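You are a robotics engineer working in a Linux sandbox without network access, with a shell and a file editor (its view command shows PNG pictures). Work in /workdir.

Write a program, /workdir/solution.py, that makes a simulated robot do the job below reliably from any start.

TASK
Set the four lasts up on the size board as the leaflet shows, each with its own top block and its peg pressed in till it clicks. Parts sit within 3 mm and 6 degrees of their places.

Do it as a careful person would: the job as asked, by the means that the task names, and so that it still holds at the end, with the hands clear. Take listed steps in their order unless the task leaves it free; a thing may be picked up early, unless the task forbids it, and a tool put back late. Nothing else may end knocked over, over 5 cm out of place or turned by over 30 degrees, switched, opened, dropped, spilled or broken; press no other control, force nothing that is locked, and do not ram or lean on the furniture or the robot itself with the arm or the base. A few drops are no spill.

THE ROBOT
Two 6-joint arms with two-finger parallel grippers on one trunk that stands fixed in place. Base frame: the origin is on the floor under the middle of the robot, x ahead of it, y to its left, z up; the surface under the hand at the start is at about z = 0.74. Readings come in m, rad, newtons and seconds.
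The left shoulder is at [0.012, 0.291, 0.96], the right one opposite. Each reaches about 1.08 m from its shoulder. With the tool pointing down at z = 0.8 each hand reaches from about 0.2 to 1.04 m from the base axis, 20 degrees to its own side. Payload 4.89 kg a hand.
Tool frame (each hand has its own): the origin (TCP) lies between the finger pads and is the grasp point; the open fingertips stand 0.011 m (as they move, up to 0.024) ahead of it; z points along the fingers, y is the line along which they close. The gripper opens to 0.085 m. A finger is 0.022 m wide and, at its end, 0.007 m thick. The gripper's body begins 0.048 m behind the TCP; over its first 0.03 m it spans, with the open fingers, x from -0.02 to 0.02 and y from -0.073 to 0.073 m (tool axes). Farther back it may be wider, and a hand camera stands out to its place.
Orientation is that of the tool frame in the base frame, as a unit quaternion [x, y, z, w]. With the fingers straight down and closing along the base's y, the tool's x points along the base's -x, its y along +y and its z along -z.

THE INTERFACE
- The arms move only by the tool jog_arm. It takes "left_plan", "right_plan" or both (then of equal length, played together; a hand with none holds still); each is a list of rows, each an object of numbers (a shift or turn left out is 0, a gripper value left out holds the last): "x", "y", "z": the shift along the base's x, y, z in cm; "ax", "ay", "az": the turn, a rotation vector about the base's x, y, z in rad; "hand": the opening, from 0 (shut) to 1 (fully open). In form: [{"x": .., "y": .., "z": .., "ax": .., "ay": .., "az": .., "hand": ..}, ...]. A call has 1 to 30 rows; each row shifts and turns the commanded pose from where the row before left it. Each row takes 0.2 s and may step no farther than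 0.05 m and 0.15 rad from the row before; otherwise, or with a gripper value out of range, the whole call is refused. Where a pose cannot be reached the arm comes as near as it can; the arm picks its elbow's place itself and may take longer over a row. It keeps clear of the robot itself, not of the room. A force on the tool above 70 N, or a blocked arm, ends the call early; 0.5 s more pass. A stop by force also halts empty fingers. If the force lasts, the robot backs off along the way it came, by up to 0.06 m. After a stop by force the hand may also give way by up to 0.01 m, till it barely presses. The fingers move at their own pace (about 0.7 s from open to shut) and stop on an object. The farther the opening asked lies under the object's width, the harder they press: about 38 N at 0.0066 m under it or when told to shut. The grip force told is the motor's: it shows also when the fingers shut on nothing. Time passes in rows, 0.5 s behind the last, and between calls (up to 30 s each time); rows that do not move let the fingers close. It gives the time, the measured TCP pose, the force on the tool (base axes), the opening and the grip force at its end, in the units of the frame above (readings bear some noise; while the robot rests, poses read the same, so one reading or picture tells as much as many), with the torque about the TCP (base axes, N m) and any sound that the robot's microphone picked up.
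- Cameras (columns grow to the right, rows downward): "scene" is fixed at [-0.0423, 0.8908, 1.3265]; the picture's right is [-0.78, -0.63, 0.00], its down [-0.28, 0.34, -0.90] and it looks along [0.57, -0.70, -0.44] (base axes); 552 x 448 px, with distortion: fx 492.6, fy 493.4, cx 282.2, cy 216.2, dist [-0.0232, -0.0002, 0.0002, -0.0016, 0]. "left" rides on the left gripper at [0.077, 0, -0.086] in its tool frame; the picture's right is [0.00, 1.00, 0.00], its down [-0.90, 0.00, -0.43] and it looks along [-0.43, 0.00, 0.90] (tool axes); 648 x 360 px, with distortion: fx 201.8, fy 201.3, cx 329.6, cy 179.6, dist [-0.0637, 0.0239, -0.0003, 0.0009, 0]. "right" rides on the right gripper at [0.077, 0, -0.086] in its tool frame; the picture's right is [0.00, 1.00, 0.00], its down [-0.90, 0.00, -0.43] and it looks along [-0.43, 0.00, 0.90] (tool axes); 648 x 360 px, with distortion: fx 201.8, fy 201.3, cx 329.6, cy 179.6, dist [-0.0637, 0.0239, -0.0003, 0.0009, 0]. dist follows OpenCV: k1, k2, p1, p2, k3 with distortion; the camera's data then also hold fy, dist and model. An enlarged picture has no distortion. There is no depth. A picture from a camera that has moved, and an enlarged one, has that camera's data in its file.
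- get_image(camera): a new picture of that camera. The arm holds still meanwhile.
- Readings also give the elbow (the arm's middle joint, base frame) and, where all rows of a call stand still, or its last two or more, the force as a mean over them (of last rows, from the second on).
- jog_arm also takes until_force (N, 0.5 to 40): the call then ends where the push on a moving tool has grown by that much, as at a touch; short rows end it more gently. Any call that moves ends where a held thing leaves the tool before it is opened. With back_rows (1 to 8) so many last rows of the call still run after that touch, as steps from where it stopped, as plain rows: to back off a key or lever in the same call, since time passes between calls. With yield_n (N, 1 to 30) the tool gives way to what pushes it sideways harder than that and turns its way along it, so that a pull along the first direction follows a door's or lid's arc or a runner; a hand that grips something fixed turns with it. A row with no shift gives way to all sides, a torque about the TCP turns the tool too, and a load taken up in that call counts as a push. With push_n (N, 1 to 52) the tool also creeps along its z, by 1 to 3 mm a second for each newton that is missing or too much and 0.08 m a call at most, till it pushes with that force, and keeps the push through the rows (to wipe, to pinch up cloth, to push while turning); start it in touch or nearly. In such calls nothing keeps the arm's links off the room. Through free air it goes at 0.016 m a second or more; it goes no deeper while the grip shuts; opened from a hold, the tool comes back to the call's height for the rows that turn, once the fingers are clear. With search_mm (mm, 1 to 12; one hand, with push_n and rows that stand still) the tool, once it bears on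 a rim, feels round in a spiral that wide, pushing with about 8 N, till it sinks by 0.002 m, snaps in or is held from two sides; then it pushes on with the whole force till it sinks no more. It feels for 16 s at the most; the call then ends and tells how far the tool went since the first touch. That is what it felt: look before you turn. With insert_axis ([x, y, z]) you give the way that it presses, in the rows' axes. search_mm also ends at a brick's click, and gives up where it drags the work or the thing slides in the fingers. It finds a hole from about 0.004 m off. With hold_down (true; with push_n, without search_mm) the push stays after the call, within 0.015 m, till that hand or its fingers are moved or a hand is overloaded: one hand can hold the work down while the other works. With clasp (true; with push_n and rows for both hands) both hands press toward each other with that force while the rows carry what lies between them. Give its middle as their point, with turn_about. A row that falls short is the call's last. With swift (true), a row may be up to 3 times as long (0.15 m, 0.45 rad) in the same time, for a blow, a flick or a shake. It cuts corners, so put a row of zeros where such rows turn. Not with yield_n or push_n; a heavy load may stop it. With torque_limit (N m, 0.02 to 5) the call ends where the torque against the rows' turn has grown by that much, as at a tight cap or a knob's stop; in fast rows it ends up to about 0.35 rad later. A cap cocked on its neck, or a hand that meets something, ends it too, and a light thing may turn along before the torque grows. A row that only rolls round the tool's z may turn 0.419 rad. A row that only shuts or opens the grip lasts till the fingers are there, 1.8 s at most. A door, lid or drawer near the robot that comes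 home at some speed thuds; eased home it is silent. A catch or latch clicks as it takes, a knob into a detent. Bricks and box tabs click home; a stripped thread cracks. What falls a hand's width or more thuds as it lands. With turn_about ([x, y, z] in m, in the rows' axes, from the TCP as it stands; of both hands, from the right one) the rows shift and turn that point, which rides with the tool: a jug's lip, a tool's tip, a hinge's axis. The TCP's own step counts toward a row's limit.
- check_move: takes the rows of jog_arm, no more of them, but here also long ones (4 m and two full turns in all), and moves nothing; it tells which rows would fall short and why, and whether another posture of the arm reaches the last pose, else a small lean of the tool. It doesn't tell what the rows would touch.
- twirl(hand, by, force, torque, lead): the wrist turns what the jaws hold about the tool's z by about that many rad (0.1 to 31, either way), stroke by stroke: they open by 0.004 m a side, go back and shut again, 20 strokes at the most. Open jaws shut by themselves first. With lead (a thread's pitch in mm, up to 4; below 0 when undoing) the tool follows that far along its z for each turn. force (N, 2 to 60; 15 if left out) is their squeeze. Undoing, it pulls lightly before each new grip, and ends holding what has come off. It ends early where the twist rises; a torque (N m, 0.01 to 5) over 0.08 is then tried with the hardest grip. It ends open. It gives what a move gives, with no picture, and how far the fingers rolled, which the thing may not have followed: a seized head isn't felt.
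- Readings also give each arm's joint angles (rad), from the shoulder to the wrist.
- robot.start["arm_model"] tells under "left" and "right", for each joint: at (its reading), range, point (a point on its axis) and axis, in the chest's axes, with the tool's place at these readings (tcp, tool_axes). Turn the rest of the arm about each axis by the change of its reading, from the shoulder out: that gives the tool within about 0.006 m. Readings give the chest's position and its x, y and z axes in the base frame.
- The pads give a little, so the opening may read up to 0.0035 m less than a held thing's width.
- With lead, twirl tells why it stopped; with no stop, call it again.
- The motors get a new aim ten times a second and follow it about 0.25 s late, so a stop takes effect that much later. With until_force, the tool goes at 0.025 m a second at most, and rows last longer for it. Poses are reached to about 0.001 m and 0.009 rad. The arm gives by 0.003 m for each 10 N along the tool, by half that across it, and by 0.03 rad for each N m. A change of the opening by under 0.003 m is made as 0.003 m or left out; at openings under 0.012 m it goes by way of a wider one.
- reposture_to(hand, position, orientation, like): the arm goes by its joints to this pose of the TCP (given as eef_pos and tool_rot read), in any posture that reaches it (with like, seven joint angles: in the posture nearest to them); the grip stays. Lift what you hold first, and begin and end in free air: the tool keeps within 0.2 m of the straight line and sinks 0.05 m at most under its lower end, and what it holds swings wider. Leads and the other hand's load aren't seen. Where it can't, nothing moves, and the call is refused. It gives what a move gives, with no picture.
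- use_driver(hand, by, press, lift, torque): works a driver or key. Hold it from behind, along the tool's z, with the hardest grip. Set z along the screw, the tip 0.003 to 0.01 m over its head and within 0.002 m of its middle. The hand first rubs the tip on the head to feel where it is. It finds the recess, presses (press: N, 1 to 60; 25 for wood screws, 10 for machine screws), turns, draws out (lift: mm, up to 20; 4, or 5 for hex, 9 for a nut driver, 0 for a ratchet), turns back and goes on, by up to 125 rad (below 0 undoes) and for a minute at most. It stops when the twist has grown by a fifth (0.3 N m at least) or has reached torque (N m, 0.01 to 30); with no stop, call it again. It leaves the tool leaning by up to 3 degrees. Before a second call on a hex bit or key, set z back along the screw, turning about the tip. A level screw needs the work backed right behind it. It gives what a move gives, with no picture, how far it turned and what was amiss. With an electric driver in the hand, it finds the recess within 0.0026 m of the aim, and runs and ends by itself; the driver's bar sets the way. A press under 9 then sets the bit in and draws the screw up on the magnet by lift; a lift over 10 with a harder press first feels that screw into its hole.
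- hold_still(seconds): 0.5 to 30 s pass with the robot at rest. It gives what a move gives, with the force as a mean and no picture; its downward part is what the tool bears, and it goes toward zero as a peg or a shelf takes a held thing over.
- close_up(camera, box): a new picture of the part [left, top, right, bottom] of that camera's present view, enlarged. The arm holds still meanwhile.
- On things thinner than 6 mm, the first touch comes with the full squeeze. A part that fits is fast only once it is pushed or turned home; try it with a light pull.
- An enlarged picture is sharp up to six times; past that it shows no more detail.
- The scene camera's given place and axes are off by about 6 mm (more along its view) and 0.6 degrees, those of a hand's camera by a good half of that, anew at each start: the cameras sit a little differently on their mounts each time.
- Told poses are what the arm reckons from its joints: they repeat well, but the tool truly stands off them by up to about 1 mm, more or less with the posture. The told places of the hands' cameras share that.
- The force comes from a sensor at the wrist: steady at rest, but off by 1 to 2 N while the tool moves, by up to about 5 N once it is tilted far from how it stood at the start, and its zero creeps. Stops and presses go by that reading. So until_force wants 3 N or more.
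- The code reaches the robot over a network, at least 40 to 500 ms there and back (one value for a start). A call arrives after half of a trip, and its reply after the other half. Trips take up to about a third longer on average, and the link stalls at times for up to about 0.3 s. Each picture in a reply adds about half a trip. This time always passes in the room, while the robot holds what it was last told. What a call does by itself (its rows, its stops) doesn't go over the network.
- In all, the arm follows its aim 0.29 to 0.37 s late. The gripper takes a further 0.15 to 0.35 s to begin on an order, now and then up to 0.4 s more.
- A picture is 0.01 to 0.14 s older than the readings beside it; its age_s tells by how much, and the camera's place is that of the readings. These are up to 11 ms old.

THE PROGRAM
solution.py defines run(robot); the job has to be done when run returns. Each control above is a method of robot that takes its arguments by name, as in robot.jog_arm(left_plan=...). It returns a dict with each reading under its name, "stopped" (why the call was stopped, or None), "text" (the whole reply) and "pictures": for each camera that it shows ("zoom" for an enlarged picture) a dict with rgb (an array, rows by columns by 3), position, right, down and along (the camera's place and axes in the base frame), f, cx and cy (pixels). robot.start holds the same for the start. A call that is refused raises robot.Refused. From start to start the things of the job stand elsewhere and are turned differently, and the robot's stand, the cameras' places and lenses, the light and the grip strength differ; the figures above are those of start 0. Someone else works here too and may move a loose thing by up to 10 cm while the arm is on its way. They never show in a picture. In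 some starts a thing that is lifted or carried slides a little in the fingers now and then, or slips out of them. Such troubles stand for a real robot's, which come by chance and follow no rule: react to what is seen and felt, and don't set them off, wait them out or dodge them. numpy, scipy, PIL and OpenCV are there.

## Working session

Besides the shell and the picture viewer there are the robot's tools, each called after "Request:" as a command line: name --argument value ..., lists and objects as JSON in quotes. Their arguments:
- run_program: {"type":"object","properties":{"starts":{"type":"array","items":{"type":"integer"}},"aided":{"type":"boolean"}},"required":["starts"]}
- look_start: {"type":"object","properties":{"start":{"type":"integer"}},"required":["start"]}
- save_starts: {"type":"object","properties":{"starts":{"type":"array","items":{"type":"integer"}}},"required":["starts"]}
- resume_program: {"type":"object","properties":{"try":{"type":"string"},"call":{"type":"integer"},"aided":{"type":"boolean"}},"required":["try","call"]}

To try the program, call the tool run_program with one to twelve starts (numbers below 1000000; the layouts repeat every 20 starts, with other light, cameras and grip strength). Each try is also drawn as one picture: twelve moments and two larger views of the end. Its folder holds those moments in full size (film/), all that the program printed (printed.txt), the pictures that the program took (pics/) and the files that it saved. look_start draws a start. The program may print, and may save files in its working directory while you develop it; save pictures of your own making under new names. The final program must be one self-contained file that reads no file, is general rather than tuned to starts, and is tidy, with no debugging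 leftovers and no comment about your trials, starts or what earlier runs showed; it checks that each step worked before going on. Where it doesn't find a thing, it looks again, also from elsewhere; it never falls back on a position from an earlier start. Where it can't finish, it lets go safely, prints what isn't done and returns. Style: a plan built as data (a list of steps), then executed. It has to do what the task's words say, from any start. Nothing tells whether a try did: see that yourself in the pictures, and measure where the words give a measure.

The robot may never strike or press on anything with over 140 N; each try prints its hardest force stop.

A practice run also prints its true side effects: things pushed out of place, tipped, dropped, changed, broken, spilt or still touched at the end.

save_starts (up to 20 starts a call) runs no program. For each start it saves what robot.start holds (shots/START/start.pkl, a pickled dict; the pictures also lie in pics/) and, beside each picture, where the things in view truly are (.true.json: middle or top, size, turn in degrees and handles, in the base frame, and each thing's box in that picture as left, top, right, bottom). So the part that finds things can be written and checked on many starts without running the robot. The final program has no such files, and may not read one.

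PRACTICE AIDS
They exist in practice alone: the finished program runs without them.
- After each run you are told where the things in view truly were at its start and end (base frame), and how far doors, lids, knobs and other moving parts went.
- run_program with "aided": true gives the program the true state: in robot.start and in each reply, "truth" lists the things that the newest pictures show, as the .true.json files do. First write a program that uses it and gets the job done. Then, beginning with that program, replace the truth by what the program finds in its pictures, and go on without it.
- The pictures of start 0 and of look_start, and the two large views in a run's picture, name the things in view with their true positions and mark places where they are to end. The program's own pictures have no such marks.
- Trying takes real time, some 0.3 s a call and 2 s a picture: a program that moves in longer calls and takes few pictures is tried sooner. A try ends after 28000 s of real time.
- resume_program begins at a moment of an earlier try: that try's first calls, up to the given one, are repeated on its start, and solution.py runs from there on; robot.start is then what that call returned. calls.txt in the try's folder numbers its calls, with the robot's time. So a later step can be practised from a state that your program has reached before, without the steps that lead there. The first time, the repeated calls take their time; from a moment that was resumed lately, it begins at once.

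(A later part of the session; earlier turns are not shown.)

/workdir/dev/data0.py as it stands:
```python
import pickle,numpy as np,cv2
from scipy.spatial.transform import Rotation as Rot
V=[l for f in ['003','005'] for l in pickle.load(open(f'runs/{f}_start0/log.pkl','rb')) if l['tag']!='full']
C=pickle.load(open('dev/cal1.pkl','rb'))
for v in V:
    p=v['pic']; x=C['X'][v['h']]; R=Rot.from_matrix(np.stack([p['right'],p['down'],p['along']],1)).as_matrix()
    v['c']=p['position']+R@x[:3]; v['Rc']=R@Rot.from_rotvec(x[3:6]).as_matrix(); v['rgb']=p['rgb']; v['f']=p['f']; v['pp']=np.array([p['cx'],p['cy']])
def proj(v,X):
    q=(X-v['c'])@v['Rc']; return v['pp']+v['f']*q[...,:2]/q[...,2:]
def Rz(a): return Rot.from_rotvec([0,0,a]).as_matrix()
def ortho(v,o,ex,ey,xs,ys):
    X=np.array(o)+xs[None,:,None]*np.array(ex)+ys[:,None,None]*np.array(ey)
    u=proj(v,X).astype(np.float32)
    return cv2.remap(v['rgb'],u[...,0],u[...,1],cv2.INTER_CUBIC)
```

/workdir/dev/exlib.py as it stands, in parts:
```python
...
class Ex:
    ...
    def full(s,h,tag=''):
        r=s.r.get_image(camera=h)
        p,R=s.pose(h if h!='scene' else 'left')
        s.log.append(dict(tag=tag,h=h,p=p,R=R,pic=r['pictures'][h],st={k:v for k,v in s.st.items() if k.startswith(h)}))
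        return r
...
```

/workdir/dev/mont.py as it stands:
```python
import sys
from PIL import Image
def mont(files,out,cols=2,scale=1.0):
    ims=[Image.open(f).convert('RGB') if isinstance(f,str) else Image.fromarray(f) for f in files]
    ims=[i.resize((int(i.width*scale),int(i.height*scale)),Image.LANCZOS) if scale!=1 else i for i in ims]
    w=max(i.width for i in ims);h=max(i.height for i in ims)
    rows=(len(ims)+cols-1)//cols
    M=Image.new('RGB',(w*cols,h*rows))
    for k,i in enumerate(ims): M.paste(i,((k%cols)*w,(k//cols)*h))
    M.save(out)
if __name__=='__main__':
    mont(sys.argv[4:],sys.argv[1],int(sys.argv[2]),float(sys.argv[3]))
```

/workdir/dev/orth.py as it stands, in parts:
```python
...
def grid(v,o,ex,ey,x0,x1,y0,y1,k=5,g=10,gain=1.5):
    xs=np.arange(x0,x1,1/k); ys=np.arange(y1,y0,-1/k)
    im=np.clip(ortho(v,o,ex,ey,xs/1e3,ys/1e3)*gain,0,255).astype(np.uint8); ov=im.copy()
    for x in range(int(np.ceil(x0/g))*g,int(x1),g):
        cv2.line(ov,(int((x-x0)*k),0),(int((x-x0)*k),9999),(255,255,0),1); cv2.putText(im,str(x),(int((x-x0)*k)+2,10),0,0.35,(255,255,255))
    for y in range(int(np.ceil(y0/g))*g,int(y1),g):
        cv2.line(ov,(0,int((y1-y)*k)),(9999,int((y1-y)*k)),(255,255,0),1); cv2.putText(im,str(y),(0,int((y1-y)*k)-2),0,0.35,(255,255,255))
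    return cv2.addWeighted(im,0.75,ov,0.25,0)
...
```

View /workdir/pics/a.png

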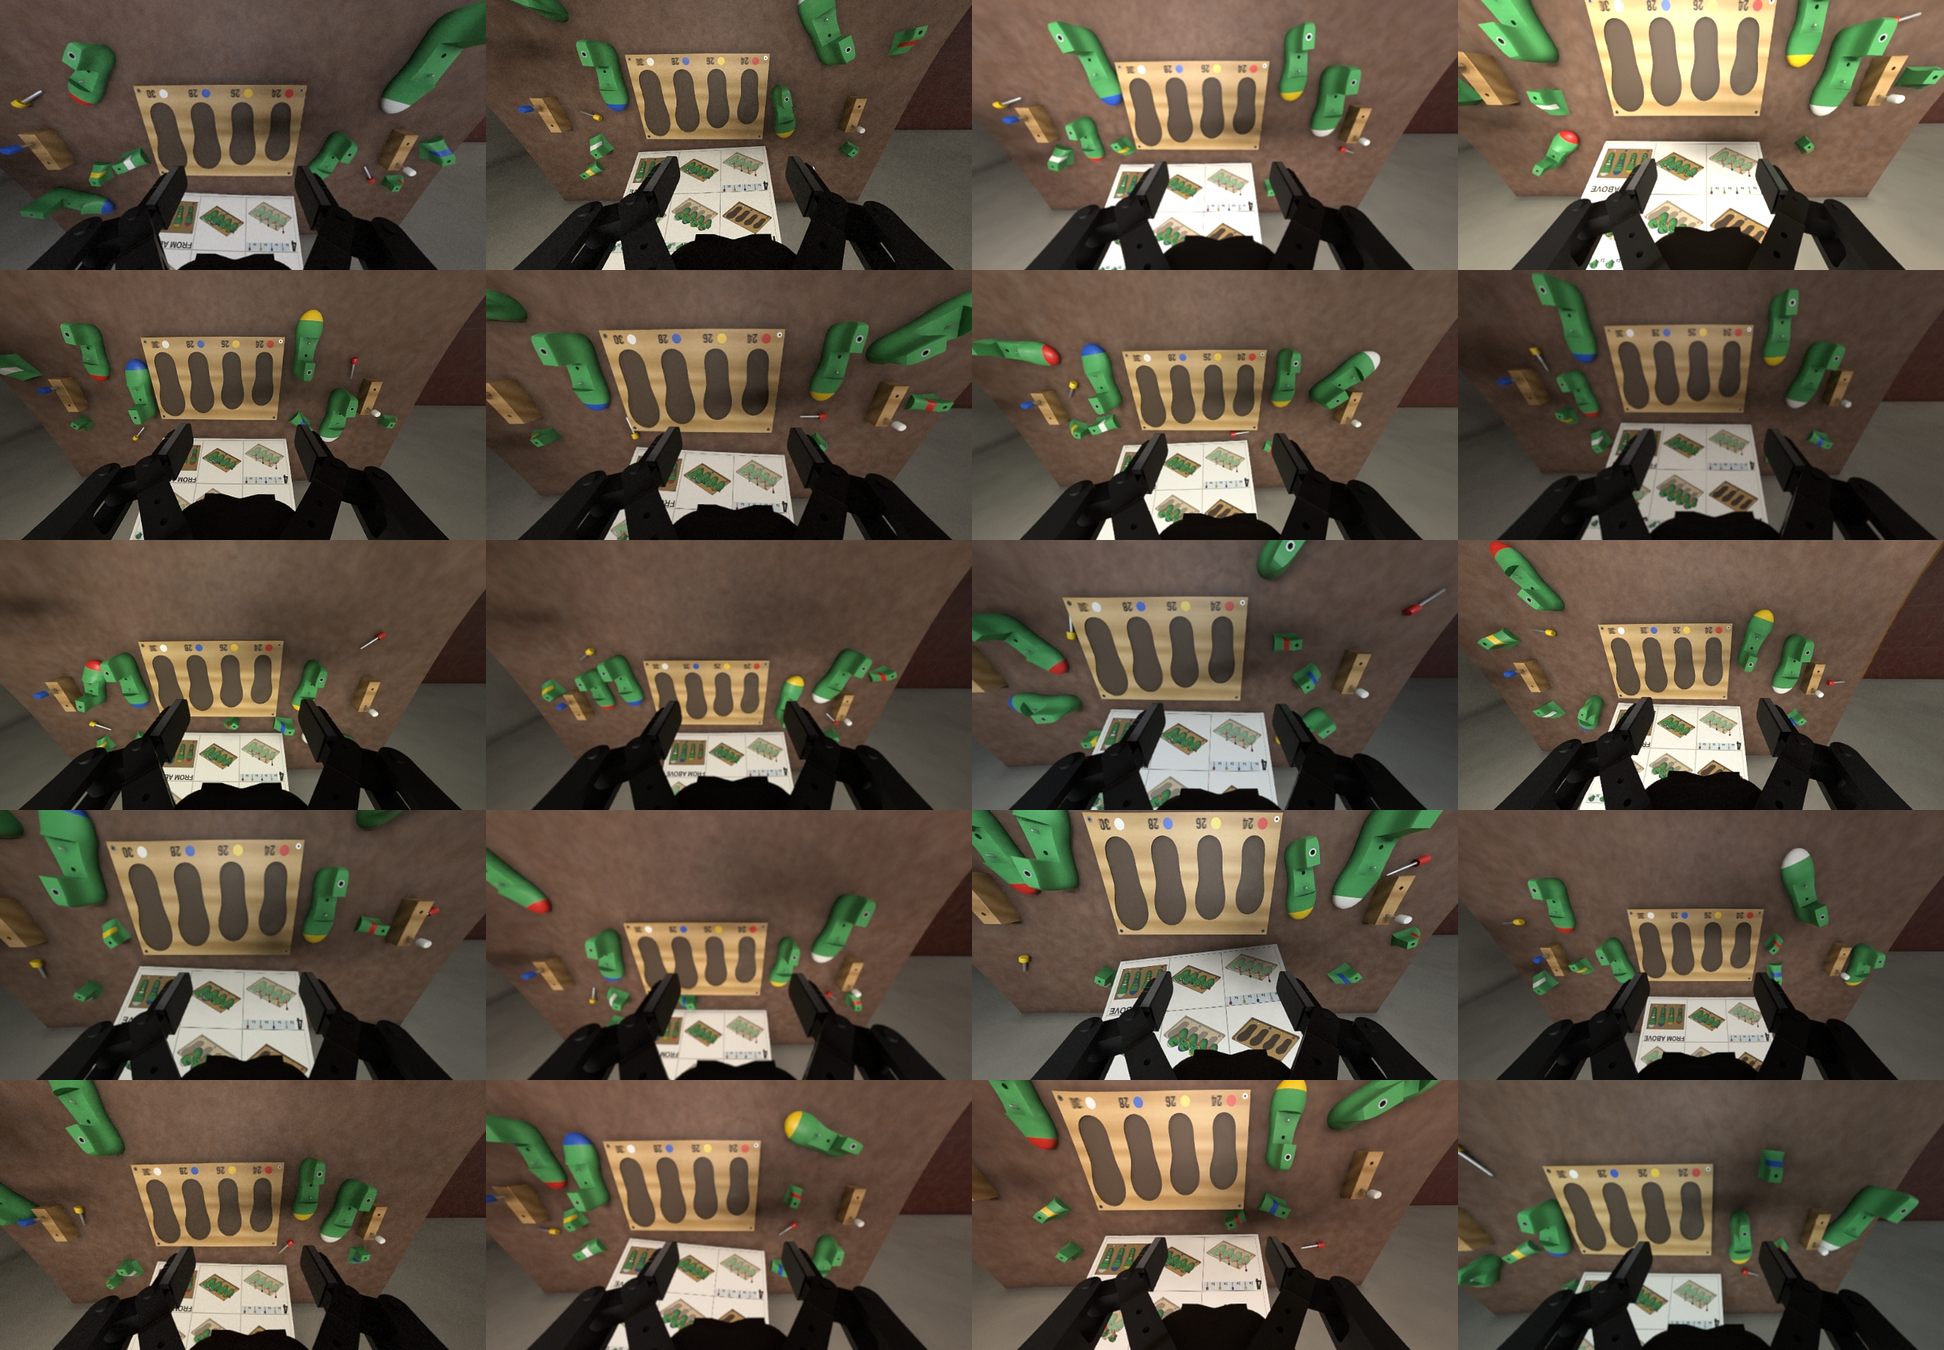

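```bash
cd /workdir; ls dev runs; python3 - <<'E'
import json
from PIL import Image
import sys; sys.path.insert(0,'dev')
from mont import mont
import numpy as np
ims=[]
for s,c,L in [(5,'left',63),(10,'left',63),(10,'scene',63),(10,'right',63),(6,'scene',60),(6,'left',60),(4,'left',63),(14,'left',60)]:
    for t in json.load(open(f'shots/{s}/pics/000_{c}.true.json'))['things']:
        if 'peg' in t['name'] and round(t['size'][2]*1000)==L:
            print(s,c,t); b=t['box']; x=(b[0]+b[2])//2;y=(b[1]+b[3])//2
            ims.append(np.array(Image.open(f'shots/{s}/pics/000_{c}.png').convert('RGB').crop((x-50,y-40,x+50,y+40)).resize((400,320),Image.BICUBIC)))
mont(ims,'pics/a.png',4)
E
```

```text
dev:
cal0.pkl
cal0.py
cal1.pkl
cal1.py
carve.py
data0.py
exlib.py
mont.py
orth.py
t1.py
tr.py

runs:
002_start0
003_start0
004_start0
005_start0
5 left {'name': 'locking peg', 'centre': [0.695, -0.145, 0.746], 'size': [0.016, 0.016, 0.063], 'yaw': -168.0, 'tilt': 84, 'foot_top_z': [0.735, 0.758], 'box': [186, 195, 204, 226]}
10 left {'name': 'locking peg', 'centre': [0.664, -0.1, 0.746], 'size': [0.016, 0.016, 0.063], 'yaw': -132.0, 'tilt': 84, 'foot_top_z': [0.733, 0.759], 'box': [126, 98, 141, 133]}
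10 scene {'name': 'locking peg', 'centre': [0.664, -0.1, 0.746], 'size': [0.016, 0.016, 0.063], 'yaw': -132.0, 'tilt': 84, 'foot_top_z': [0.733, 0.759], 'box': [316, 259, 343, 272]}
10 right {'name': 'locking peg', 'centre': [0.664, -0.1, 0.746], 'size': [0.016, 0.016, 0.063], 'yaw': -132.0, 'tilt': 84, 'foot_top_z': [0.733, 0.759], 'box': [381, 146, 397, 180]}
6 scene {'name': 'locking peg', 'centre': [0.766, 0.118, 0.746], 'size': [0.016, 0.016, 0.06], 'yaw': 7.0, 'tilt': 83, 'foot_top_z': [0.732, 0.76], 'box': [296, 193, 313, 204]}
6 left {'name': 'locking peg', 'centre': [0.766, 0.118, 0.746], 'size': [0.016, 0.016, 0.06], 'yaw': 7.0, 'tilt': 83, 'foot_top_z': [0.732, 0.76], 'box': [344, 214, 370, 222]}
4 left {'name': 'locking peg', 'centre': [0.763, -0.189, 0.746], 'size': [0.016, 0.016, 0.063], 'yaw': 75.0, 'tilt': 84, 'foot_top_z': [0.733, 0.759], 'box': [176, 209, 193, 227]}
14 left {'name': 'locking peg', 'centre': [0.551, 0.443, 0.746], 'size': [0.016, 0.016, 0.06], 'yaw': -2.0, 'tilt': 83, 'foot_top_z': [0.733, 0.759], 'box': [551, 59, 613, 88]}
```

View /workdir/pics/a.png

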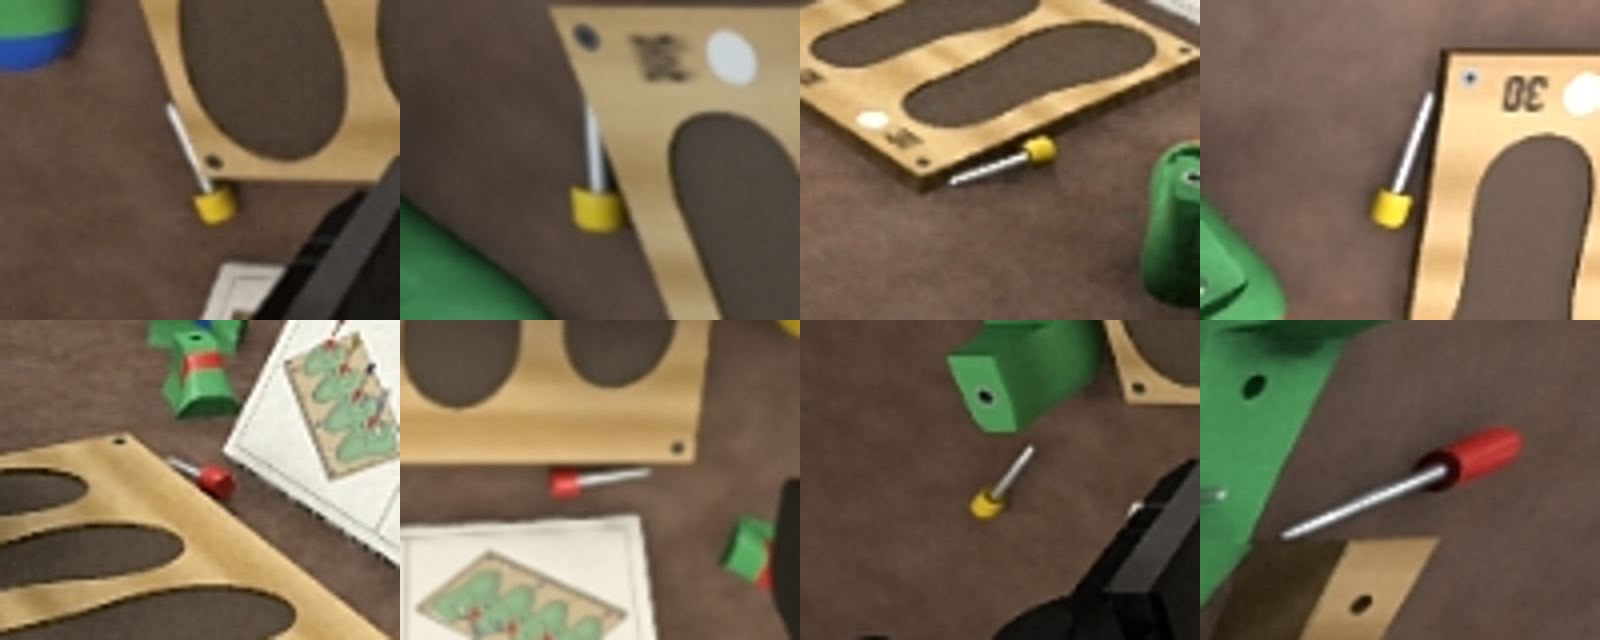

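```bash
cd /workdir; cat > dev/orth2.py <<'E'
import sys; sys.path.insert(0,'dev')
from orth import *
B=[v for v in V if v['tag']=='block']; R=Rz(np.radians(-154)); o=np.array([.669,.58,.7404])
k=7
a=grid(B[6],o+[0,0,.0409],R[:,0],R[:,1],-40,40,-30,30,k,5)
b=grid(B[9],o+[0,0,.000],R[:,0],R[:,1],-40,40,-30,30,k,5)
c=grid(B[2],o+R[:,1]*0.012,R[:,0],R[:,2],-40,40,-10,50,k,5)
d=grid(B[4],o+R[:,0]*0.0284,R[:,1],R[:,2],-40,40,-10,50,k,5,2)
e=grid(B[11],o-R[:,0]*0.0284,R[:,1],R[:,2],-40,40,-10,50,k,5,2.5)
P=[v for v in V if v['tag']=='peg']
f=grid(P[1],[.695,.473,.7404],[1,0,0],[0,0,1],-40,40,22,82,k,5,2)
g=grid(P[0],[.753,.442,.7464],[1,0,0],[0,1,0],-40,40,-30,30,k,5,1.5)
h=grid(P[4],[.753,.442,.7464],[1,0,0],[0,1,0],-40,40,-30,30,k,5,1.5)
i=grid(P[4],[.665,.473,.7764],[1,0,0],[0,1,0],-60,60,-45,45,14/3,10,1.5)
mont([a,b,c,d,e,f,g,h,i],'pics/a.png',3)
E
python3 dev/orth2.py
```

```text
(no output)
```

View /workdir/pics/a.png

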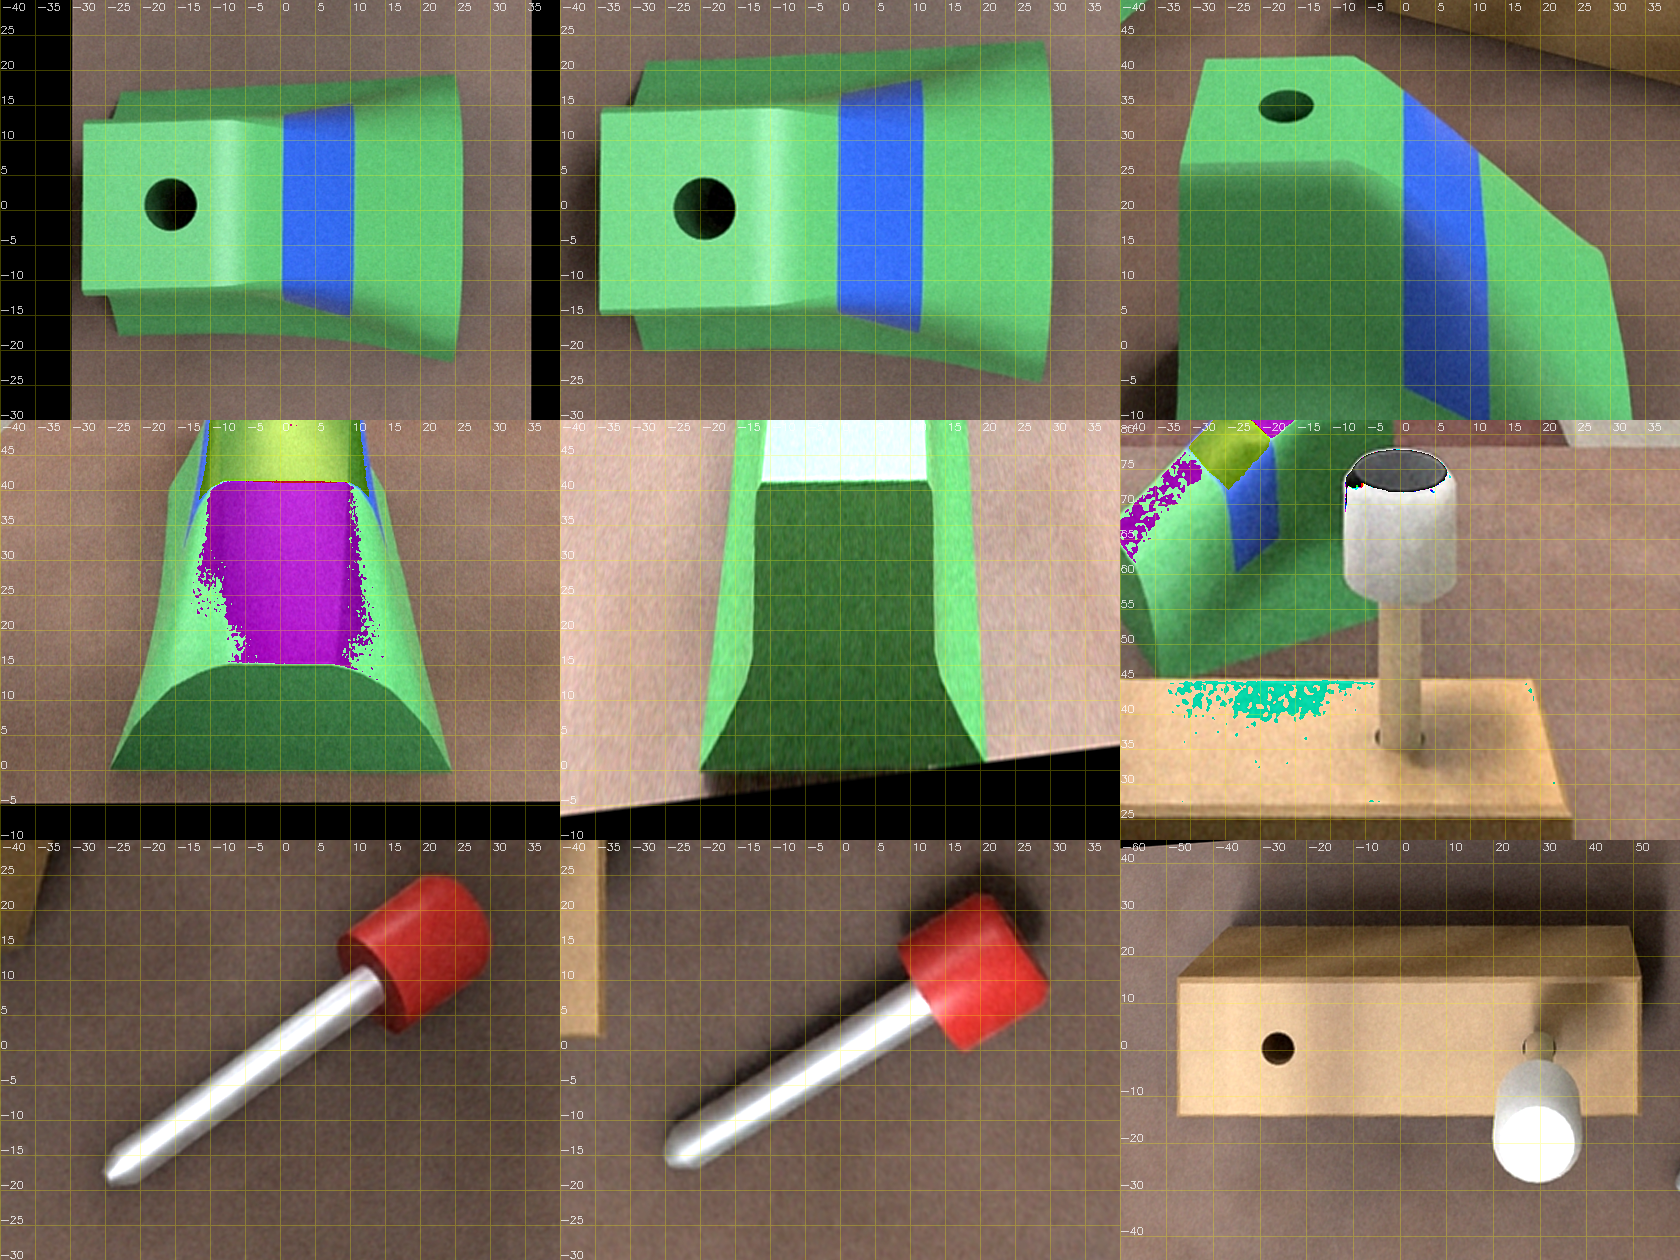

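```bash
mkdir -p /workdir/src; cd /workdir; cat > src/a_head.py <<'E'
"""Sets four shoe lasts up on the size board: lasts into their pockets, top blocks onto
the lasts, pegs through the blocks till they click.

Things are found by fitting their shapes to the edges in the hand cameras' pictures.
Lengths are in metres unless a name or comment says mm; a pose is a 4 x 4 matrix.
"""
import itertools
from collections import namedtuple

import cv2
import numpy as np
from scipy.spatial import ConvexHull, cKDTree
from scipy.spatial.transform import Rotation

MM = 0.001
TABLE = 0.74
COLOURS = ("white", "blue", "yellow", "red")
HANDS = ("left", "right")
X, Y, Z = np.eye(3)


# ---------------------------------------------------------------- poses

def turn(vector):
    return Rotation.from_rotvec(vector).as_matrix()


def rotvec(matrix):
    return Rotation.from_matrix(matrix[:3, :3]).as_rotvec()


def frame(position=(0, 0, 0), rotation=np.eye(3)):
    pose = np.eye(4)
    pose[:3, :3], pose[:3, 3] = rotation, position
    return pose


def inverse(pose):
    return frame(-pose[:3, :3].T @ pose[:3, 3], pose[:3, :3].T)


def place(pose, points):
    return np.asarray(points) @ pose[:3, :3].T + pose[:3, 3]


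def shifted(pose, offset):
    return frame(offset) @ pose


def turned(pose, vector, about):
    return frame(about, turn(vector)) @ frame(-np.asarray(about)) @ pose


def unit(vector):
    return vector / np.maximum(np.linalg.norm(vector, axis=-1, keepdims=True), 1e-12)


def wrap(angle):
    return (angle + np.pi) % (2 * np.pi) - np.pi


def angle_between(a, b):
    return float(np.arccos(np.clip(unit(a) @ unit(b), -1, 1)))


def swing(a, b):
    """The shortest turn that takes direction a to direction b."""
    axis = np.cross(a, b)
    if np.linalg.norm(axis) < 1e-9:
        axis = np.cross(a, X if abs(a[0]) < 0.9 else Y)
    return turn(unit(axis) * angle_between(a, b))


def heading(vector):
    return float(np.arctan2(vector[1], vector[0]))


E
cat > src/b_shape.py <<'E'
# ---------------------------------------------------------------- shapes

class Shape:
    """A closed triangle mesh with the lines that show on it.

    lofts: (rings, paints) each; rings are closed sections of equal length, paints name
    the colour between one ring and the next. marks: (line, surface normal, cue) each;
    walking along the line, the cue is strong on the left and weak on the right.
    """

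    def __init__(self, lofts, marks=()):
        points, faces, paints = [], [], []
        for rings, colours in lofts:
            rings = np.asarray(rings)
            count, size = rings.shape[:2]
            index = sum(map(len, points)) + np.arange(count * size).reshape(count, size)
            points.append(rings.reshape(-1, 3))
            following = np.roll(index, -1, axis=1)
            for i, j in itertools.product(range(count - 1), range(size)):
                a, b, c, d = index[i, j], following[i, j], following[i + 1, j], index[i + 1, j]
                faces += [(a, b, c), (a, c, d)]
                paints += 2 * [colours[i] if isinstance(colours[i], str) else colours[i][j]]
            for ring, paint in ((index[0, ::-1], colours[0]), (index[-1], colours[-1])):
                for j in range(size // 2 - 1):
                    faces += [(ring[j], ring[j + 1], ring[-j - 2]), (ring[j], ring[-j - 2], ring[-j - 1])]
                    paints += 2 * [paint]
        self.points, self.faces, self.paints = np.concatenate(points), np.array(faces), np.array(paints)
        corners = self.points[self.faces]
        self.middles = corners.mean(axis=1)
        spans = np.cross(corners[:, 1] - corners[:, 0], corners[:, 2] - corners[:, 0])
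        self.normals, self.areas = unit(spans), np.linalg.norm(spans, axis=1) / 2
        owner = {(face[k], face[(k + 1) % 3]): n for n, face in enumerate(faces) for k in range(3)}
        self.edges = np.array(list(owner))
        self.own_face = np.array(list(owner.values()))
        self.far_face = np.array([owner[b, a] for a, b in owner])
        volumes = np.linalg.det(corners)
        self.centre = volumes @ corners.sum(axis=1) / (4 * volumes.sum())
        self.radius = np.linalg.norm(self.points - self.centre, axis=1).max()
        self.marks = [np.concatenate(column) for column in zip(*(self._mark(*mark) for mark in marks))]
        self.skin, self.skin_face = self._scatter(int(np.clip(self.areas.sum() / (4 * MM) ** 2, 300, 2500)))
        self.cloud = np.vstack([self.points, self.skin])

    @staticmethod
    def _mark(line, normal, cue):
        line = np.asarray(line, float)
        normals = np.broadcast_to(normal, (len(line) - 1, 3))
        return (line[1:] + line[:-1]) / 2, unit(np.diff(line, axis=0)), normals, np.full(len(normals), cue)

    def _scatter(self, count):
        """Points spread evenly over the surface, and the face of each."""
        steps = (np.arange(count) + 0.5) / count
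        face = np.searchsorted(np.cumsum(self.areas), steps * self.areas.sum())
        u, v = (np.outer([0.7548777, 0.5698403], np.arange(count)) + 0.5) % 1
        weights = np.stack([1 - np.sqrt(u), np.sqrt(u) * (1 - v), np.sqrt(u) * v], axis=1)
        return np.einsum("nk,nkd->nd", weights, self.points[self.faces[face]]), face

    def rim(self, eye, spacing):
        """Samples along the edges where the surface turns away from the eye: (edge, fraction)."""
        facing = np.einsum("ij,ij->i", self.normals, eye - self.middles) > 0
        edge = np.flatnonzero(facing[self.own_face] & ~facing[self.far_face])
        ends = self.points[self.edges[edge]]
        reach = np.r_[0, np.cumsum(np.linalg.norm(ends[:, 1] - ends[:, 0], axis=1))]
        stops = np.arange(spacing / 2, reach[-1], spacing)
        k = np.searchsorted(reach, stops) - 1
        return edge[k], (stops - reach[k]) / (reach[k + 1] - reach[k])

    def hides(self, eye, points, margin=2 * MM):
        """Which of the points lie behind the shape as seen from the eye."""
        front = np.einsum("ij,ij->i", self.normals, eye - self.middles) > 0
        a, b, c = (self.points[self.faces[front, k]] - eye for k in range(3))
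        rays = points - eye
        sides = [rays @ np.cross(p, q).T for p, q in ((b, a), (c, b), (a, c))]
        through = (sides[0] > 0) & (sides[1] > 0) & (sides[2] > 0)
        limit = 1 - margin / np.linalg.norm(rays, axis=1)
        nearer = np.einsum("ij,ij->i", a, self.normals[front]) > limit[:, None] * (rays @ self.normals[front].T)
        return (through & nearer).any(axis=1)


def circle(centre, radius, count=16):
    angles = np.linspace(0, 2 * np.pi, count + 1)
    return np.asarray(centre) + radius * np.stack([np.cos(angles), np.sin(angles), 0 * angles], axis=1)


def section_ring(row):
    """A row of LAST_SECTIONS as a closed ring, up the left side and down the right."""
    width, height = np.reshape(row[2:], (-1, 2)).T
    y = row[1] + np.r_[width, -width[::-1]]
    return np.stack([np.full(len(y), row[0]), y, np.r_[height, height[::-1]]], axis=1)


E
cat > src/c_view.py <<'E'
# ---------------------------------------------------------------- pictures

def soft(value, threshold, width):
    return np.clip((value - threshold) / width + 0.5, 0, 1)


class View:
    """An undistorted picture with its camera's pose, and maps (cues) of what its pixels show."""

    def __init__(self, picture, mount=np.eye(4), balance=(1, 1, 1)):
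        axes = np.stack([picture[key] for key in ("right", "down", "along")], axis=1)
        self.told = frame(picture["position"], Rotation.from_matrix(axes).as_matrix())
        self.pose = self.told @ mount
        self.f, self.middle = picture["f"], np.array([picture["cx"], picture["cy"]])
        self.rgb = cv2.GaussianBlur(picture["rgb"].astype(np.float32), (0, 0), 0.7)
        self.size = np.array(self.rgb.shape[1::-1])
        self.balance = np.float32(balance)
        self.blind = np.zeros(self.rgb.shape[:2], np.uint8)
        self.cues = {}

    @property
    def eye(self):
        return self.pose[:3, 3]

    def depth(self, points):
        return (points - self.eye) @ self.pose[:3, 2]

    def project(self, points):
        local = (points - self.eye) @ self.pose[:3, :3]
        return self.middle + self.f * local[..., :2] / np.maximum(local[..., 2:], 0.01)

    def on_plane(self, pixels, height):
        flat = (np.asarray(pixels) - self.middle) / self.f
        rays = flat @ self.pose[:3, :2].T + self.pose[:3, 2]
        return self.eye + rays * (height - self.eye[2]) / np.minimum(rays[..., 2:], -0.05)

    def shows(self, pixels):
        inside = np.all((pixels > 2) & (pixels < self.size - 3), axis=-1)
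        return inside & (self.pick(self.blind, pixels) == 0)

    def pick(self, image, pixels):
        whole = np.clip(np.rint(pixels), 0, self.size - 1).astype(int)
        return image[whole[..., 1], whole[..., 0]]

    def sample(self, image, pixels):
        return cv2.remap(image, np.float32(pixels), None, cv2.INTER_LINEAR, borderMode=cv2.BORDER_REPLICATE)

    def mask(self, shape, pose):
        image = np.zeros(self.rgb.shape[:2], np.uint8)
        pixels = np.clip(self.project(place(pose, shape.points)), -1e4, 1e4)
        front = np.einsum("ij,ij->i", shape.normals, place(inverse(pose), self.eye) - shape.middles) > 0
        for triangle in np.int32(np.rint(pixels * 8))[shape.faces[front]]:
            cv2.fillConvexPoly(image, triangle, 1, shift=3)
        return image

    def cue(self, name):
        if not self.cues:
            r, g, b = np.moveaxis(np.log(self.rgb * self.balance + 6), 2, 0)
            light = (r + g + b) / 3
            spread = np.maximum(np.maximum(r, g), b) - np.minimum(np.minimum(r, g), b)
            self.cues = {
                "light": light * 1.5,
                "green": soft(np.minimum(g - r, g - b), 0.13, 0.2),
                "red": soft(np.minimum(r - g, r - b), 0.62, 0.25),
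                "blue": soft(np.minimum(b - r, (b - g) * 1.5), 0.35, 0.25),
                "yellow": soft(g - b, 0.72, 0.25) * soft(r - g, -0.08, 0.1) * soft(g - r, -0.42, 0.1),
                "white": soft(-spread, -0.17, 0.1) * soft(light, 4.3, 0.4),
                "wood": soft(g - b, 0.22, 0.12) * soft(r - g, 0.05, 0.1),
            }
        return self.cues[name]

    def outline(self, shape, pose, spacing):
        """The shape's visible lines: points, their pixels, outward normals in the picture, cues."""
        eye = place(inverse(pose), self.eye)
        edge, fraction = shape.rim(eye, spacing)
        start, end = np.moveaxis(shape.points[shape.edges[edge]], 1, 0)
        points, tangents = start + fraction[:, None] * (end - start), unit(end - start)
        cues = shape.paints[shape.own_face[edge]]
        outward = unit(np.cross(eye - points, tangents))
        keep = ~shape.hides(eye, points - 0.7 * MM * outward + 3 * (points - eye), 0)
        points, tangents, cues = points[keep], tangents[keep], cues[keep]
        if shape.marks:
            spots, along, normals, names = shape.marks
            keep = (np.einsum("ij,ij->i", normals, unit(eye - spots)) > 0.2) & ~shape.hides(eye, spots)
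            points, tangents, cues = (np.concatenate(pair) for pair in (
                (points, spots[keep]), (tangents, along[keep]), (cues, names[keep])))
        pixels = self.project(place(pose, points))
        run = unit(self.project(place(pose, points + MM * tangents)) - pixels)
        return points, pixels, np.stack([-run[:, 1], run[:, 0]], axis=1), cues

    def trace(self, pixels, normals, cues, reach):
        """For each pixel, how far along its normal the cue's edge lies (nan where there is none)."""
        steps = np.arange(-int(reach) - 4, int(reach) + 5)
        lines = pixels[:, None] + steps[None, :, None] * normals[:, None]
        colours = self.sample(self.rgb, lines)
        fall = np.zeros((len(pixels), len(steps) - 6))
        for name in set(cues):
            rows = cues == name
            if name == "any":
                logs = np.log(colours[rows] + 10)
                fall[rows] = 2.5 * np.abs(logs[:, 1:-5] + logs[:, 2:-4] - logs[:, 4:-2] - logs[:, 5:-1]).max(axis=2) / 2
            else:
                value = self.sample(self.cue(name), lines[rows])
                fall[rows] = (value[:, :-6] + value[:, 1:-5] + value[:, 2:-4]
                              - value[:, 4:-2] - value[:, 5:-1] - value[:, 6:]) / 3
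        peak = (fall[:, 1:-1] >= fall[:, :-2]) & (fall[:, 1:-1] >= fall[:, 2:])
        merit = np.minimum(fall[:, 1:-1], 1) * peak * (1 - 0.5 * (steps[4:-4] / (reach + 1)) ** 2)
        best, rows = merit.argmax(axis=1) + 4, np.arange(len(pixels))
        around = colours[rows[:, None], best[:, None] + np.arange(-3, 4)]
        change = around[:, 0] - around[:, -1]
        share = np.einsum("nkc,nc->nk", around - around[:, -1:], change) / ((change ** 2).sum(axis=1)[:, None] + 1)
        offset = steps[best] + np.clip(share, 0, 1).sum(axis=1) - 3.5
        found = (merit.max(axis=1) > 0.3) & self.shows(pixels + offset[:, None] * normals)
        return np.where(found, offset, np.nan)


E
cat > dev/fitmodel.py <<'E'
import sys; sys.path.insert(0,'dev')
for f in ['a_head','b_shape','c_view']: exec(open(f'src/{f}.py').read())
import pickle
from mont import mont
from scipy.interpolate import PchipInterpolator as PI
import scipy.sparse as sp
C=pickle.load(open('dev/cal1.pkl','rb'))
LOG=[l for f in ['003','005'] for l in pickle.load(open(f'runs/{f}_start0/log.pkl','rb')) if l['tag'] in('last','block')]
for l in LOG:
    x=C['X'][l['h']]; l['v']=View(l['pic'],frame(x[:3],turn(x[3:6])))
    dark=cv2.morphologyEx(((l['v'].rgb.max(2)<32)&(l['v'].cue('green')<0.2)).astype(np.uint8),cv2.MORPH_OPEN,np.ones((15,15)))
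    l['v'].blind=cv2.dilate(dark,np.ones((9,9)))
SEAT=31.75
xs=np.array([-94.5,-92.5,-88.5,-82,-74,-64,-51,-37.8,-26,-17,-12.5,-6.6,3.8,14,24.6,35,46,58,70,79,86,91.5,94.5])
# outline from the pocket
ox=[-94.5,-92.5,-88.5,-82,-74,-64,-51,-37.8,-20,0,14,24.6,35,46,58,70,79,86,91.5,94.5]
ow=[5,10,16,22,25.8,27.3,27.4,27.2,27.6,30,33.3,35.4,36.6,36.7,35,31.5,26.7,20.5,12.5,4]
oc=[0,0,0,0,0,0.2,0.8,1.4,2.1,2.4,1.8,1.2,0.6,0,-0.6,-1.2,-1.7,-2,-2.2,-2.3]
W=PI(ox,ow)(xs); YC=PI(ox,oc)(xs)
H=np.interp(xs,[-94.5,-92.5,-88.5,-82,-17,-12.5,-6.6,3.8,14,24.6,35,46,58,70,79,86,91.5,94.5],[52,67,74,75.6,75.6,74.3,70.3,62.5,55,47.8,41,36,31.6,28,24.8,21.3,17,12.5])
rows=[]
for x,w,yc,h in zip(xs,W,YC,H):
    if x<24.7:
        ws=np.interp(x,[-94.5,-88.5,-82,-74,-64,-37.8,-17,0,14,24.6],[4.5,13.5,18,21,22.2,22,22.3,23.3,25,26.3]); wn=np.interp(x,[-94.5,-88.5,-82,-74,-64,-37.8,-17,0,24.6],[4,8.5,11,12.3,13,12.7,12.4,11.5,8])
        t=np.clip((x+14)/38,0,1); a=np.array([[.55,.17],[.14,.35],[.08,.8]])*(1-t)+np.array([[.84,.35],[.6,.68],[.3,.92]])*t
        pr=[(.8*w,0),(.94*w,3.5),(w,10),(w*.72+ws*.28,21),(ws,SEAT)]+[(wn+(ws-wn)*p,SEAT+(h-SEAT)*q) for p,q in a]+[(wn,h)]
    else:
        z0=np.interp(x,[58,79,94.5],[0,2,7]); hh=h-z0
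        pr=[(w*p,z0+hh*q) for p,q in [(.8,0),(.94,.09),(1,.26),(.93,.48),(.78,.68),(.66,.79),(.52,.89),(.36,.96),(.2,1)]]
    rows.append(np.r_[x,yc,np.ravel(pr)])
T0=np.array(rows); iA=7;iB=14;iC=18;iS=11
def sub(T,rows,js): return [section_ring(np.r_[T[i,:2],T[i,2:].reshape(-1,2)[js].ravel()]) for i in rows]
def rings_last(T):
    return [sub(T,range(0,iA+1),slice(None)),sub(T,range(iA,iB+1),slice(0,5)),sub(T,range(iB,len(T)),slice(None))]
def rings_block(T):
    r=np.array(sub(T,range(iA,iB+1),slice(4,None))); r[0,:,0]+=0.64; r[-1,:,0]-=0.64
    return [r]
def verts(T,kind):
    return np.concatenate([np.reshape(r,(-1,3)) for r in (rings_last(T) if kind=='last' else rings_block(T))])*MM*(1 if kind=='last' else 176/189)
def shape(T,kind):
    if kind=='last':
        r=rings_last(T); return Shape([(np.array(r[0])*MM,['green']*iA),(np.array(r[1])*MM,['green']*(iB-iA)),(np.array(r[2])*MM,['green']*(iC-iB)+['any']*(len(T)-1-iC))])
    r=rings_block(T)[0]*MM*176/189; p=['green']*(iB-iA); p[iS-iA]='any'
    return Shape([(r,p)])
poses={'last':frame([.481,.445,.7404],turn(Z*np.radians(-14))),'block':frame([.669,.58,.7404],turn(Z*np.radians(-154)))@frame([6.6*MM*176/189,-2*MM,-SEAT*MM*176/189])}
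A={}
for k in poses:
    v0=verts(T0,k); cols=[]
    for n in range(T0.size):
        T=T0.copy(); T.flat[n]+=1; cols.append((verts(T,k)-v0).ravel())
    A[k]=np.array(cols).T.reshape(len(v0),3,-1)
n=T0.size; idx=np.arange(n).reshape(T0.shape)
fixed=np.zeros(T0.shape,bool); fixed[:,0]=True; fixed[:iB+1,11]=True; fixed[:iC-1,3]=True; fixed[3:iA+3,19]=True
REG=[]
def reg(ids,ws,w): r=np.zeros(n+6); r[list(ids)]=np.array(ws)*w; REG.append(r)
for j in range(1,T0.shape[1]):
    for i in range(len(T0)):
        reg([idx[i,j]],[1],1000 if fixed[i,j] else 0.12)
        if 0<i<len(T0)-1:
            a,b=xs[i]-xs[i-1],xs[i+1]-xs[i]; reg(idx[i-1:i+2,j],[b/(a+b),-1,a/(a+b)],5 if j==1 else 0.8)
        if 4<=j<T0.shape[1]-2: reg([idx[i,j-2],idx[i,j],idx[i,j+2]],[.5,-1,.5],0.35)
REG=np.array(REG); T=T0.copy()
for it,reach in enumerate([4,3,2,2,1.5,1.2,1,1,1]):
    J=[];r=[];ims=[]
    SH={k:shape(T,k) for k in poses}
    for l in LOG:
        k=l['tag']; S=SH[k]; v=l['v']; P=poses[k]; eye=place(inverse(P),v.eye)
        e,fr=S.rim(eye,1.5*MM); a,b=S.edges[e].T; X0=S.points[a]+fr[:,None]*(S.points[b]-S.points[a]); tg=unit(S.points[b]-S.points[a])
        keep=~S.hides(eye,X0-0.7*MM*unit(np.cross(eye-X0,tg))+3*(X0-eye),0)
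        e,fr,a,b,X0,tg=[q[keep] for q in(e,fr,a,b,X0,tg)]
        Xw=place(P,X0); uv=v.project(Xw); run=unit(v.project(place(P,X0+MM*tg))-uv); nn=np.stack([-run[:,1],run[:,0]],1)
        z=v.depth(Xw); off=v.trace(uv,nn,S.paints[S.own_face[e]],reach*MM*v.f/z.mean()); ok=~np.isnan(off)
        g=nn@v.pose[:3,:2].T-((nn*(uv-v.middle)/v.f).sum(1))[:,None]*v.pose[:3,2]
        go=g@P[:3,:3]; Jm=np.einsum('nd,ndp->np',go,A[k][a]*(1-fr)[:,None,None]+A[k][b]*fr[:,None,None])*1000
        Jp=np.zeros((len(a),6)); o=0 if k=='last' else 3
        Jp[:,o:o+2]=g[:,:2]; Jp[:,o+2]=np.cross(Xw-P[:3,3],g)[:,2]*1000/50/1000*50
        res=off*z/v.f*1000; w=1/np.sqrt(1+(res/(0.3*reach))**2)
        J.append((np.hstack([Jm,Jp])*w[:,None])[ok]); r.append((res*w)[ok])
        im=np.clip(l['pic']['rgb']*1.6,0,255).astype(np.uint8)
        for p,q in zip(uv,res): cv2.circle(im,(int(p[0]+.5),int(p[1]+.5)),1,(255,0,255) if np.isnan(q) else (255,255,0) if abs(q)<0.4 else (255,0,0),-1)
        ims.append(im)
    J=np.vstack(J); r=np.concatenate(r)
    PR=np.zeros((6,n+6)); PR[np.arange(6),n+np.arange(6)]=[100,100,1000,.1,.1,.1]
    d=np.linalg.lstsq(np.vstack([J,REG,PR,np.eye(n+6)[idx[:,0]]*1000]),np.r_[r,-REG[:,:n]@(T-T0).ravel(),np.zeros(6+len(T))],rcond=None)[0]
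    T=T+d[:n].reshape(T.shape)
    for k,o in (('last',0),('block',3)): poses[k]=shifted(turned(poses[k],Z*d[n+o+2]/1000,poses[k][:3,3]),[d[n+o]*MM,d[n+o+1]*MM,0])
    print(it,len(r),np.sqrt(np.mean(r**2)).round(3),np.median(abs(r)).round(3),d[n:].round(2))
np.set_printoptions(suppress=True,linewidth=200,precision=1); print(T)
for k,nm in (('last','th'),('last','ph'),('block','bh')): print(nm,place(inverse(poses[k]),C['pts'][nm])*1000*(1 if k=='last' else 189/176))
pickle.dump((T,poses),open('dev/model.pkl','wb'))
mont([ims[i] for i in [0,2,9,10,11,12,17,18,20,28,30,31,35,36,37]],'pics/a.png',3,0.9)
E
time python3 dev/fitmodel.py
```

```text
0 10974 0.613 0.527 [ 1.00e-02 -0.00e+00  0.00e+00  1.40e-01 -5.90e-01 -1.14e+01]
1 11420 0.281 0.207 [ 0.01 -0.    0.    0.01 -0.05 -1.44]
2 11483 0.235 0.185 [ 0.   -0.    0.   -0.   -0.   -0.25]
3 11450 0.231 0.18 [ 0.   -0.    0.    0.    0.   -0.07]
4 11524 0.205 0.171 [ 0.   -0.    0.   -0.    0.01 -0.24]
5 11445 0.185 0.163 [ 0.   -0.    0.    0.    0.   -0.13]
6 11263 0.167 0.153 [ 0.   -0.    0.   -0.    0.01 -0.  ]
7 11174 0.166 0.152 [ 0.   -0.    0.    0.    0.   -0.19]
8 11282 0.166 0.152 [ 0.   -0.    0.    0.    0.    0.09]
[[-94.5   0.7   2.8   0.    3.5   3.1   3.    9.3   2.   20.6   0.9  31.7   1.   35.2   0.8  38.    0.8  45.1   0.6  45.8]
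 [-92.5   0.6   8.9  -0.    9.4   2.6   9.5   9.1   8.4  20.7   5.8  31.8   4.7  37.7   4.6  43.3   4.1  57.6   3.5  61.7]
 [-88.5   0.4  15.5  -0.   16.1   1.9  16.9   8.9  15.9  20.8  13.4  31.8  10.2  38.7   8.3  45.8   8.2  63.9   8.   70.7]
 [-82.    0.4  20.6  -0.   21.3   0.9  22.4   9.   21.4  20.9  18.3  31.7  14.1  38.8  11.5  46.5  11.5  66.1  10.7  75.6]
 [-74.    0.4  22.9  -0.   24.3   0.6  26.    9.5  24.6  20.9  20.8  31.7  16.4  38.9  13.1  46.8  13.2  66.7  12.1  75.6]
 [-64.    0.6  23.1  -0.   25.8   0.5  27.7   9.4  26.1  21.   21.8  31.8  17.5  39.1  13.9  47.1  13.7  67.   13.   75.6]
 [-51.    1.1  22.3  -0.   25.8   0.4  27.6   9.   26.4  21.1  21.7  31.7  17.5  39.4  13.9  47.6  13.4  67.4  13.   75.6]
 [-37.8   1.7  21.6  -0.   25.5   0.4  27.5   8.7  26.3  20.9  22.1  31.8  17.5  39.5  13.9  47.9  13.7  67.6  13.1  75.6]
 [-26.    2.1  21.5  -0.   25.7   0.4  27.5   8.7  26.2  20.8  22.2  31.8  17.8  39.6  13.9  48.   13.8  67.6  13.4  75.6]
 [-17.    2.5  21.8  -0.   25.8   0.4  27.7   8.7  26.4  20.8  22.3  31.8  18.   39.7  14.1  48.   13.7  67.6  13.4  75.6]
 [-12.5   2.7  22.1  -0.   26.2   0.6  28.    8.8  26.6  20.9  22.6  31.8  18.4  39.8  14.5  48.1  14.   66.8  13.3  74.7]
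 [ -6.6   2.7  22.9  -0.   27.    0.5  28.6   9.   27.3  20.9  22.7  31.8  19.2  40.2  15.8  48.7  14.5  64.4  12.8  70.9]
 [  3.8   2.8  24.6  -0.   28.6   0.4  30.4   8.9  28.6  20.3  23.4  31.7  20.8  40.1  17.7  48.2  15.1  58.8  12.1  63.1]
 [ 14.    2.3  27.   -0.   31.2   0.5  32.7   8.4  30.8  19.7  24.7  31.7  22.3  39.1  19.1  46.   14.8  52.5  10.6  55.6]
 [ 24.6   1.5  29.1  -0.   33.5   0.5  35.2   7.7  33.3  19.4  26.2  31.8  23.2  36.9  19.3  41.9  14.1  45.7   8.7  47.8]
 [ 35.    0.8  30.6   0.   35.3   0.6  36.9   8.1  35.1  18.4  29.3  27.7  24.4  32.3  19.   35.8  13.3  38.4   7.5  40.2]
 [ 46.    0.3  31.1  -0.   35.6   0.9  37.2   7.   35.5  16.5  29.6  24.2  24.7  28.2  18.9  31.3  12.9  33.5   7.1  35. ]
 [ 58.   -0.4  29.9  -0.7  34.4   1.6  36.2   6.5  34.2  14.9  28.6  21.5  23.6  24.7  18.   27.4  12.3  29.8   6.4  30.5]
 [ 70.   -1.1  26.5   1.1  31.1   3.2  32.5   7.6  30.6  14.6  25.8  19.8  21.5  22.6  16.6  25.1  11.2  27.1   5.4  27.7]
 [ 79.   -1.7  22.1   2.6  26.2   4.2  27.2   8.5  25.6  13.9  21.7  18.   18.6  20.6  14.2  22.2   9.3  23.7   4.3  24.9]
 [ 86.   -2.2  16.7   4.9  20.3   5.6  20.9   9.6  19.5  13.7  16.5  16.3  14.5  17.9  11.1  19.6   7.1  20.7   3.1  21.4]
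 [ 91.5  -2.7   9.8   6.8  11.9   7.   12.    9.6  11.2  12.4   9.6  13.4   8.7  14.1   6.4  15.    4.   16.1   1.4  16.3]
 [ 94.5  -3.    2.6   7.8   2.6   8.    2.6   8.9   2.6  10.1   2.5  10.2   2.5  10.1   1.6  10.3   0.3  10.9  -0.3  11.5]]
th [-62.3   0.2  76. ]
ph [-23.7   2.1  31.5]
bh [-23.6   2.2  76.2]
real	0m8.516s
user	0m12.314s
sys	0m1.328s
```

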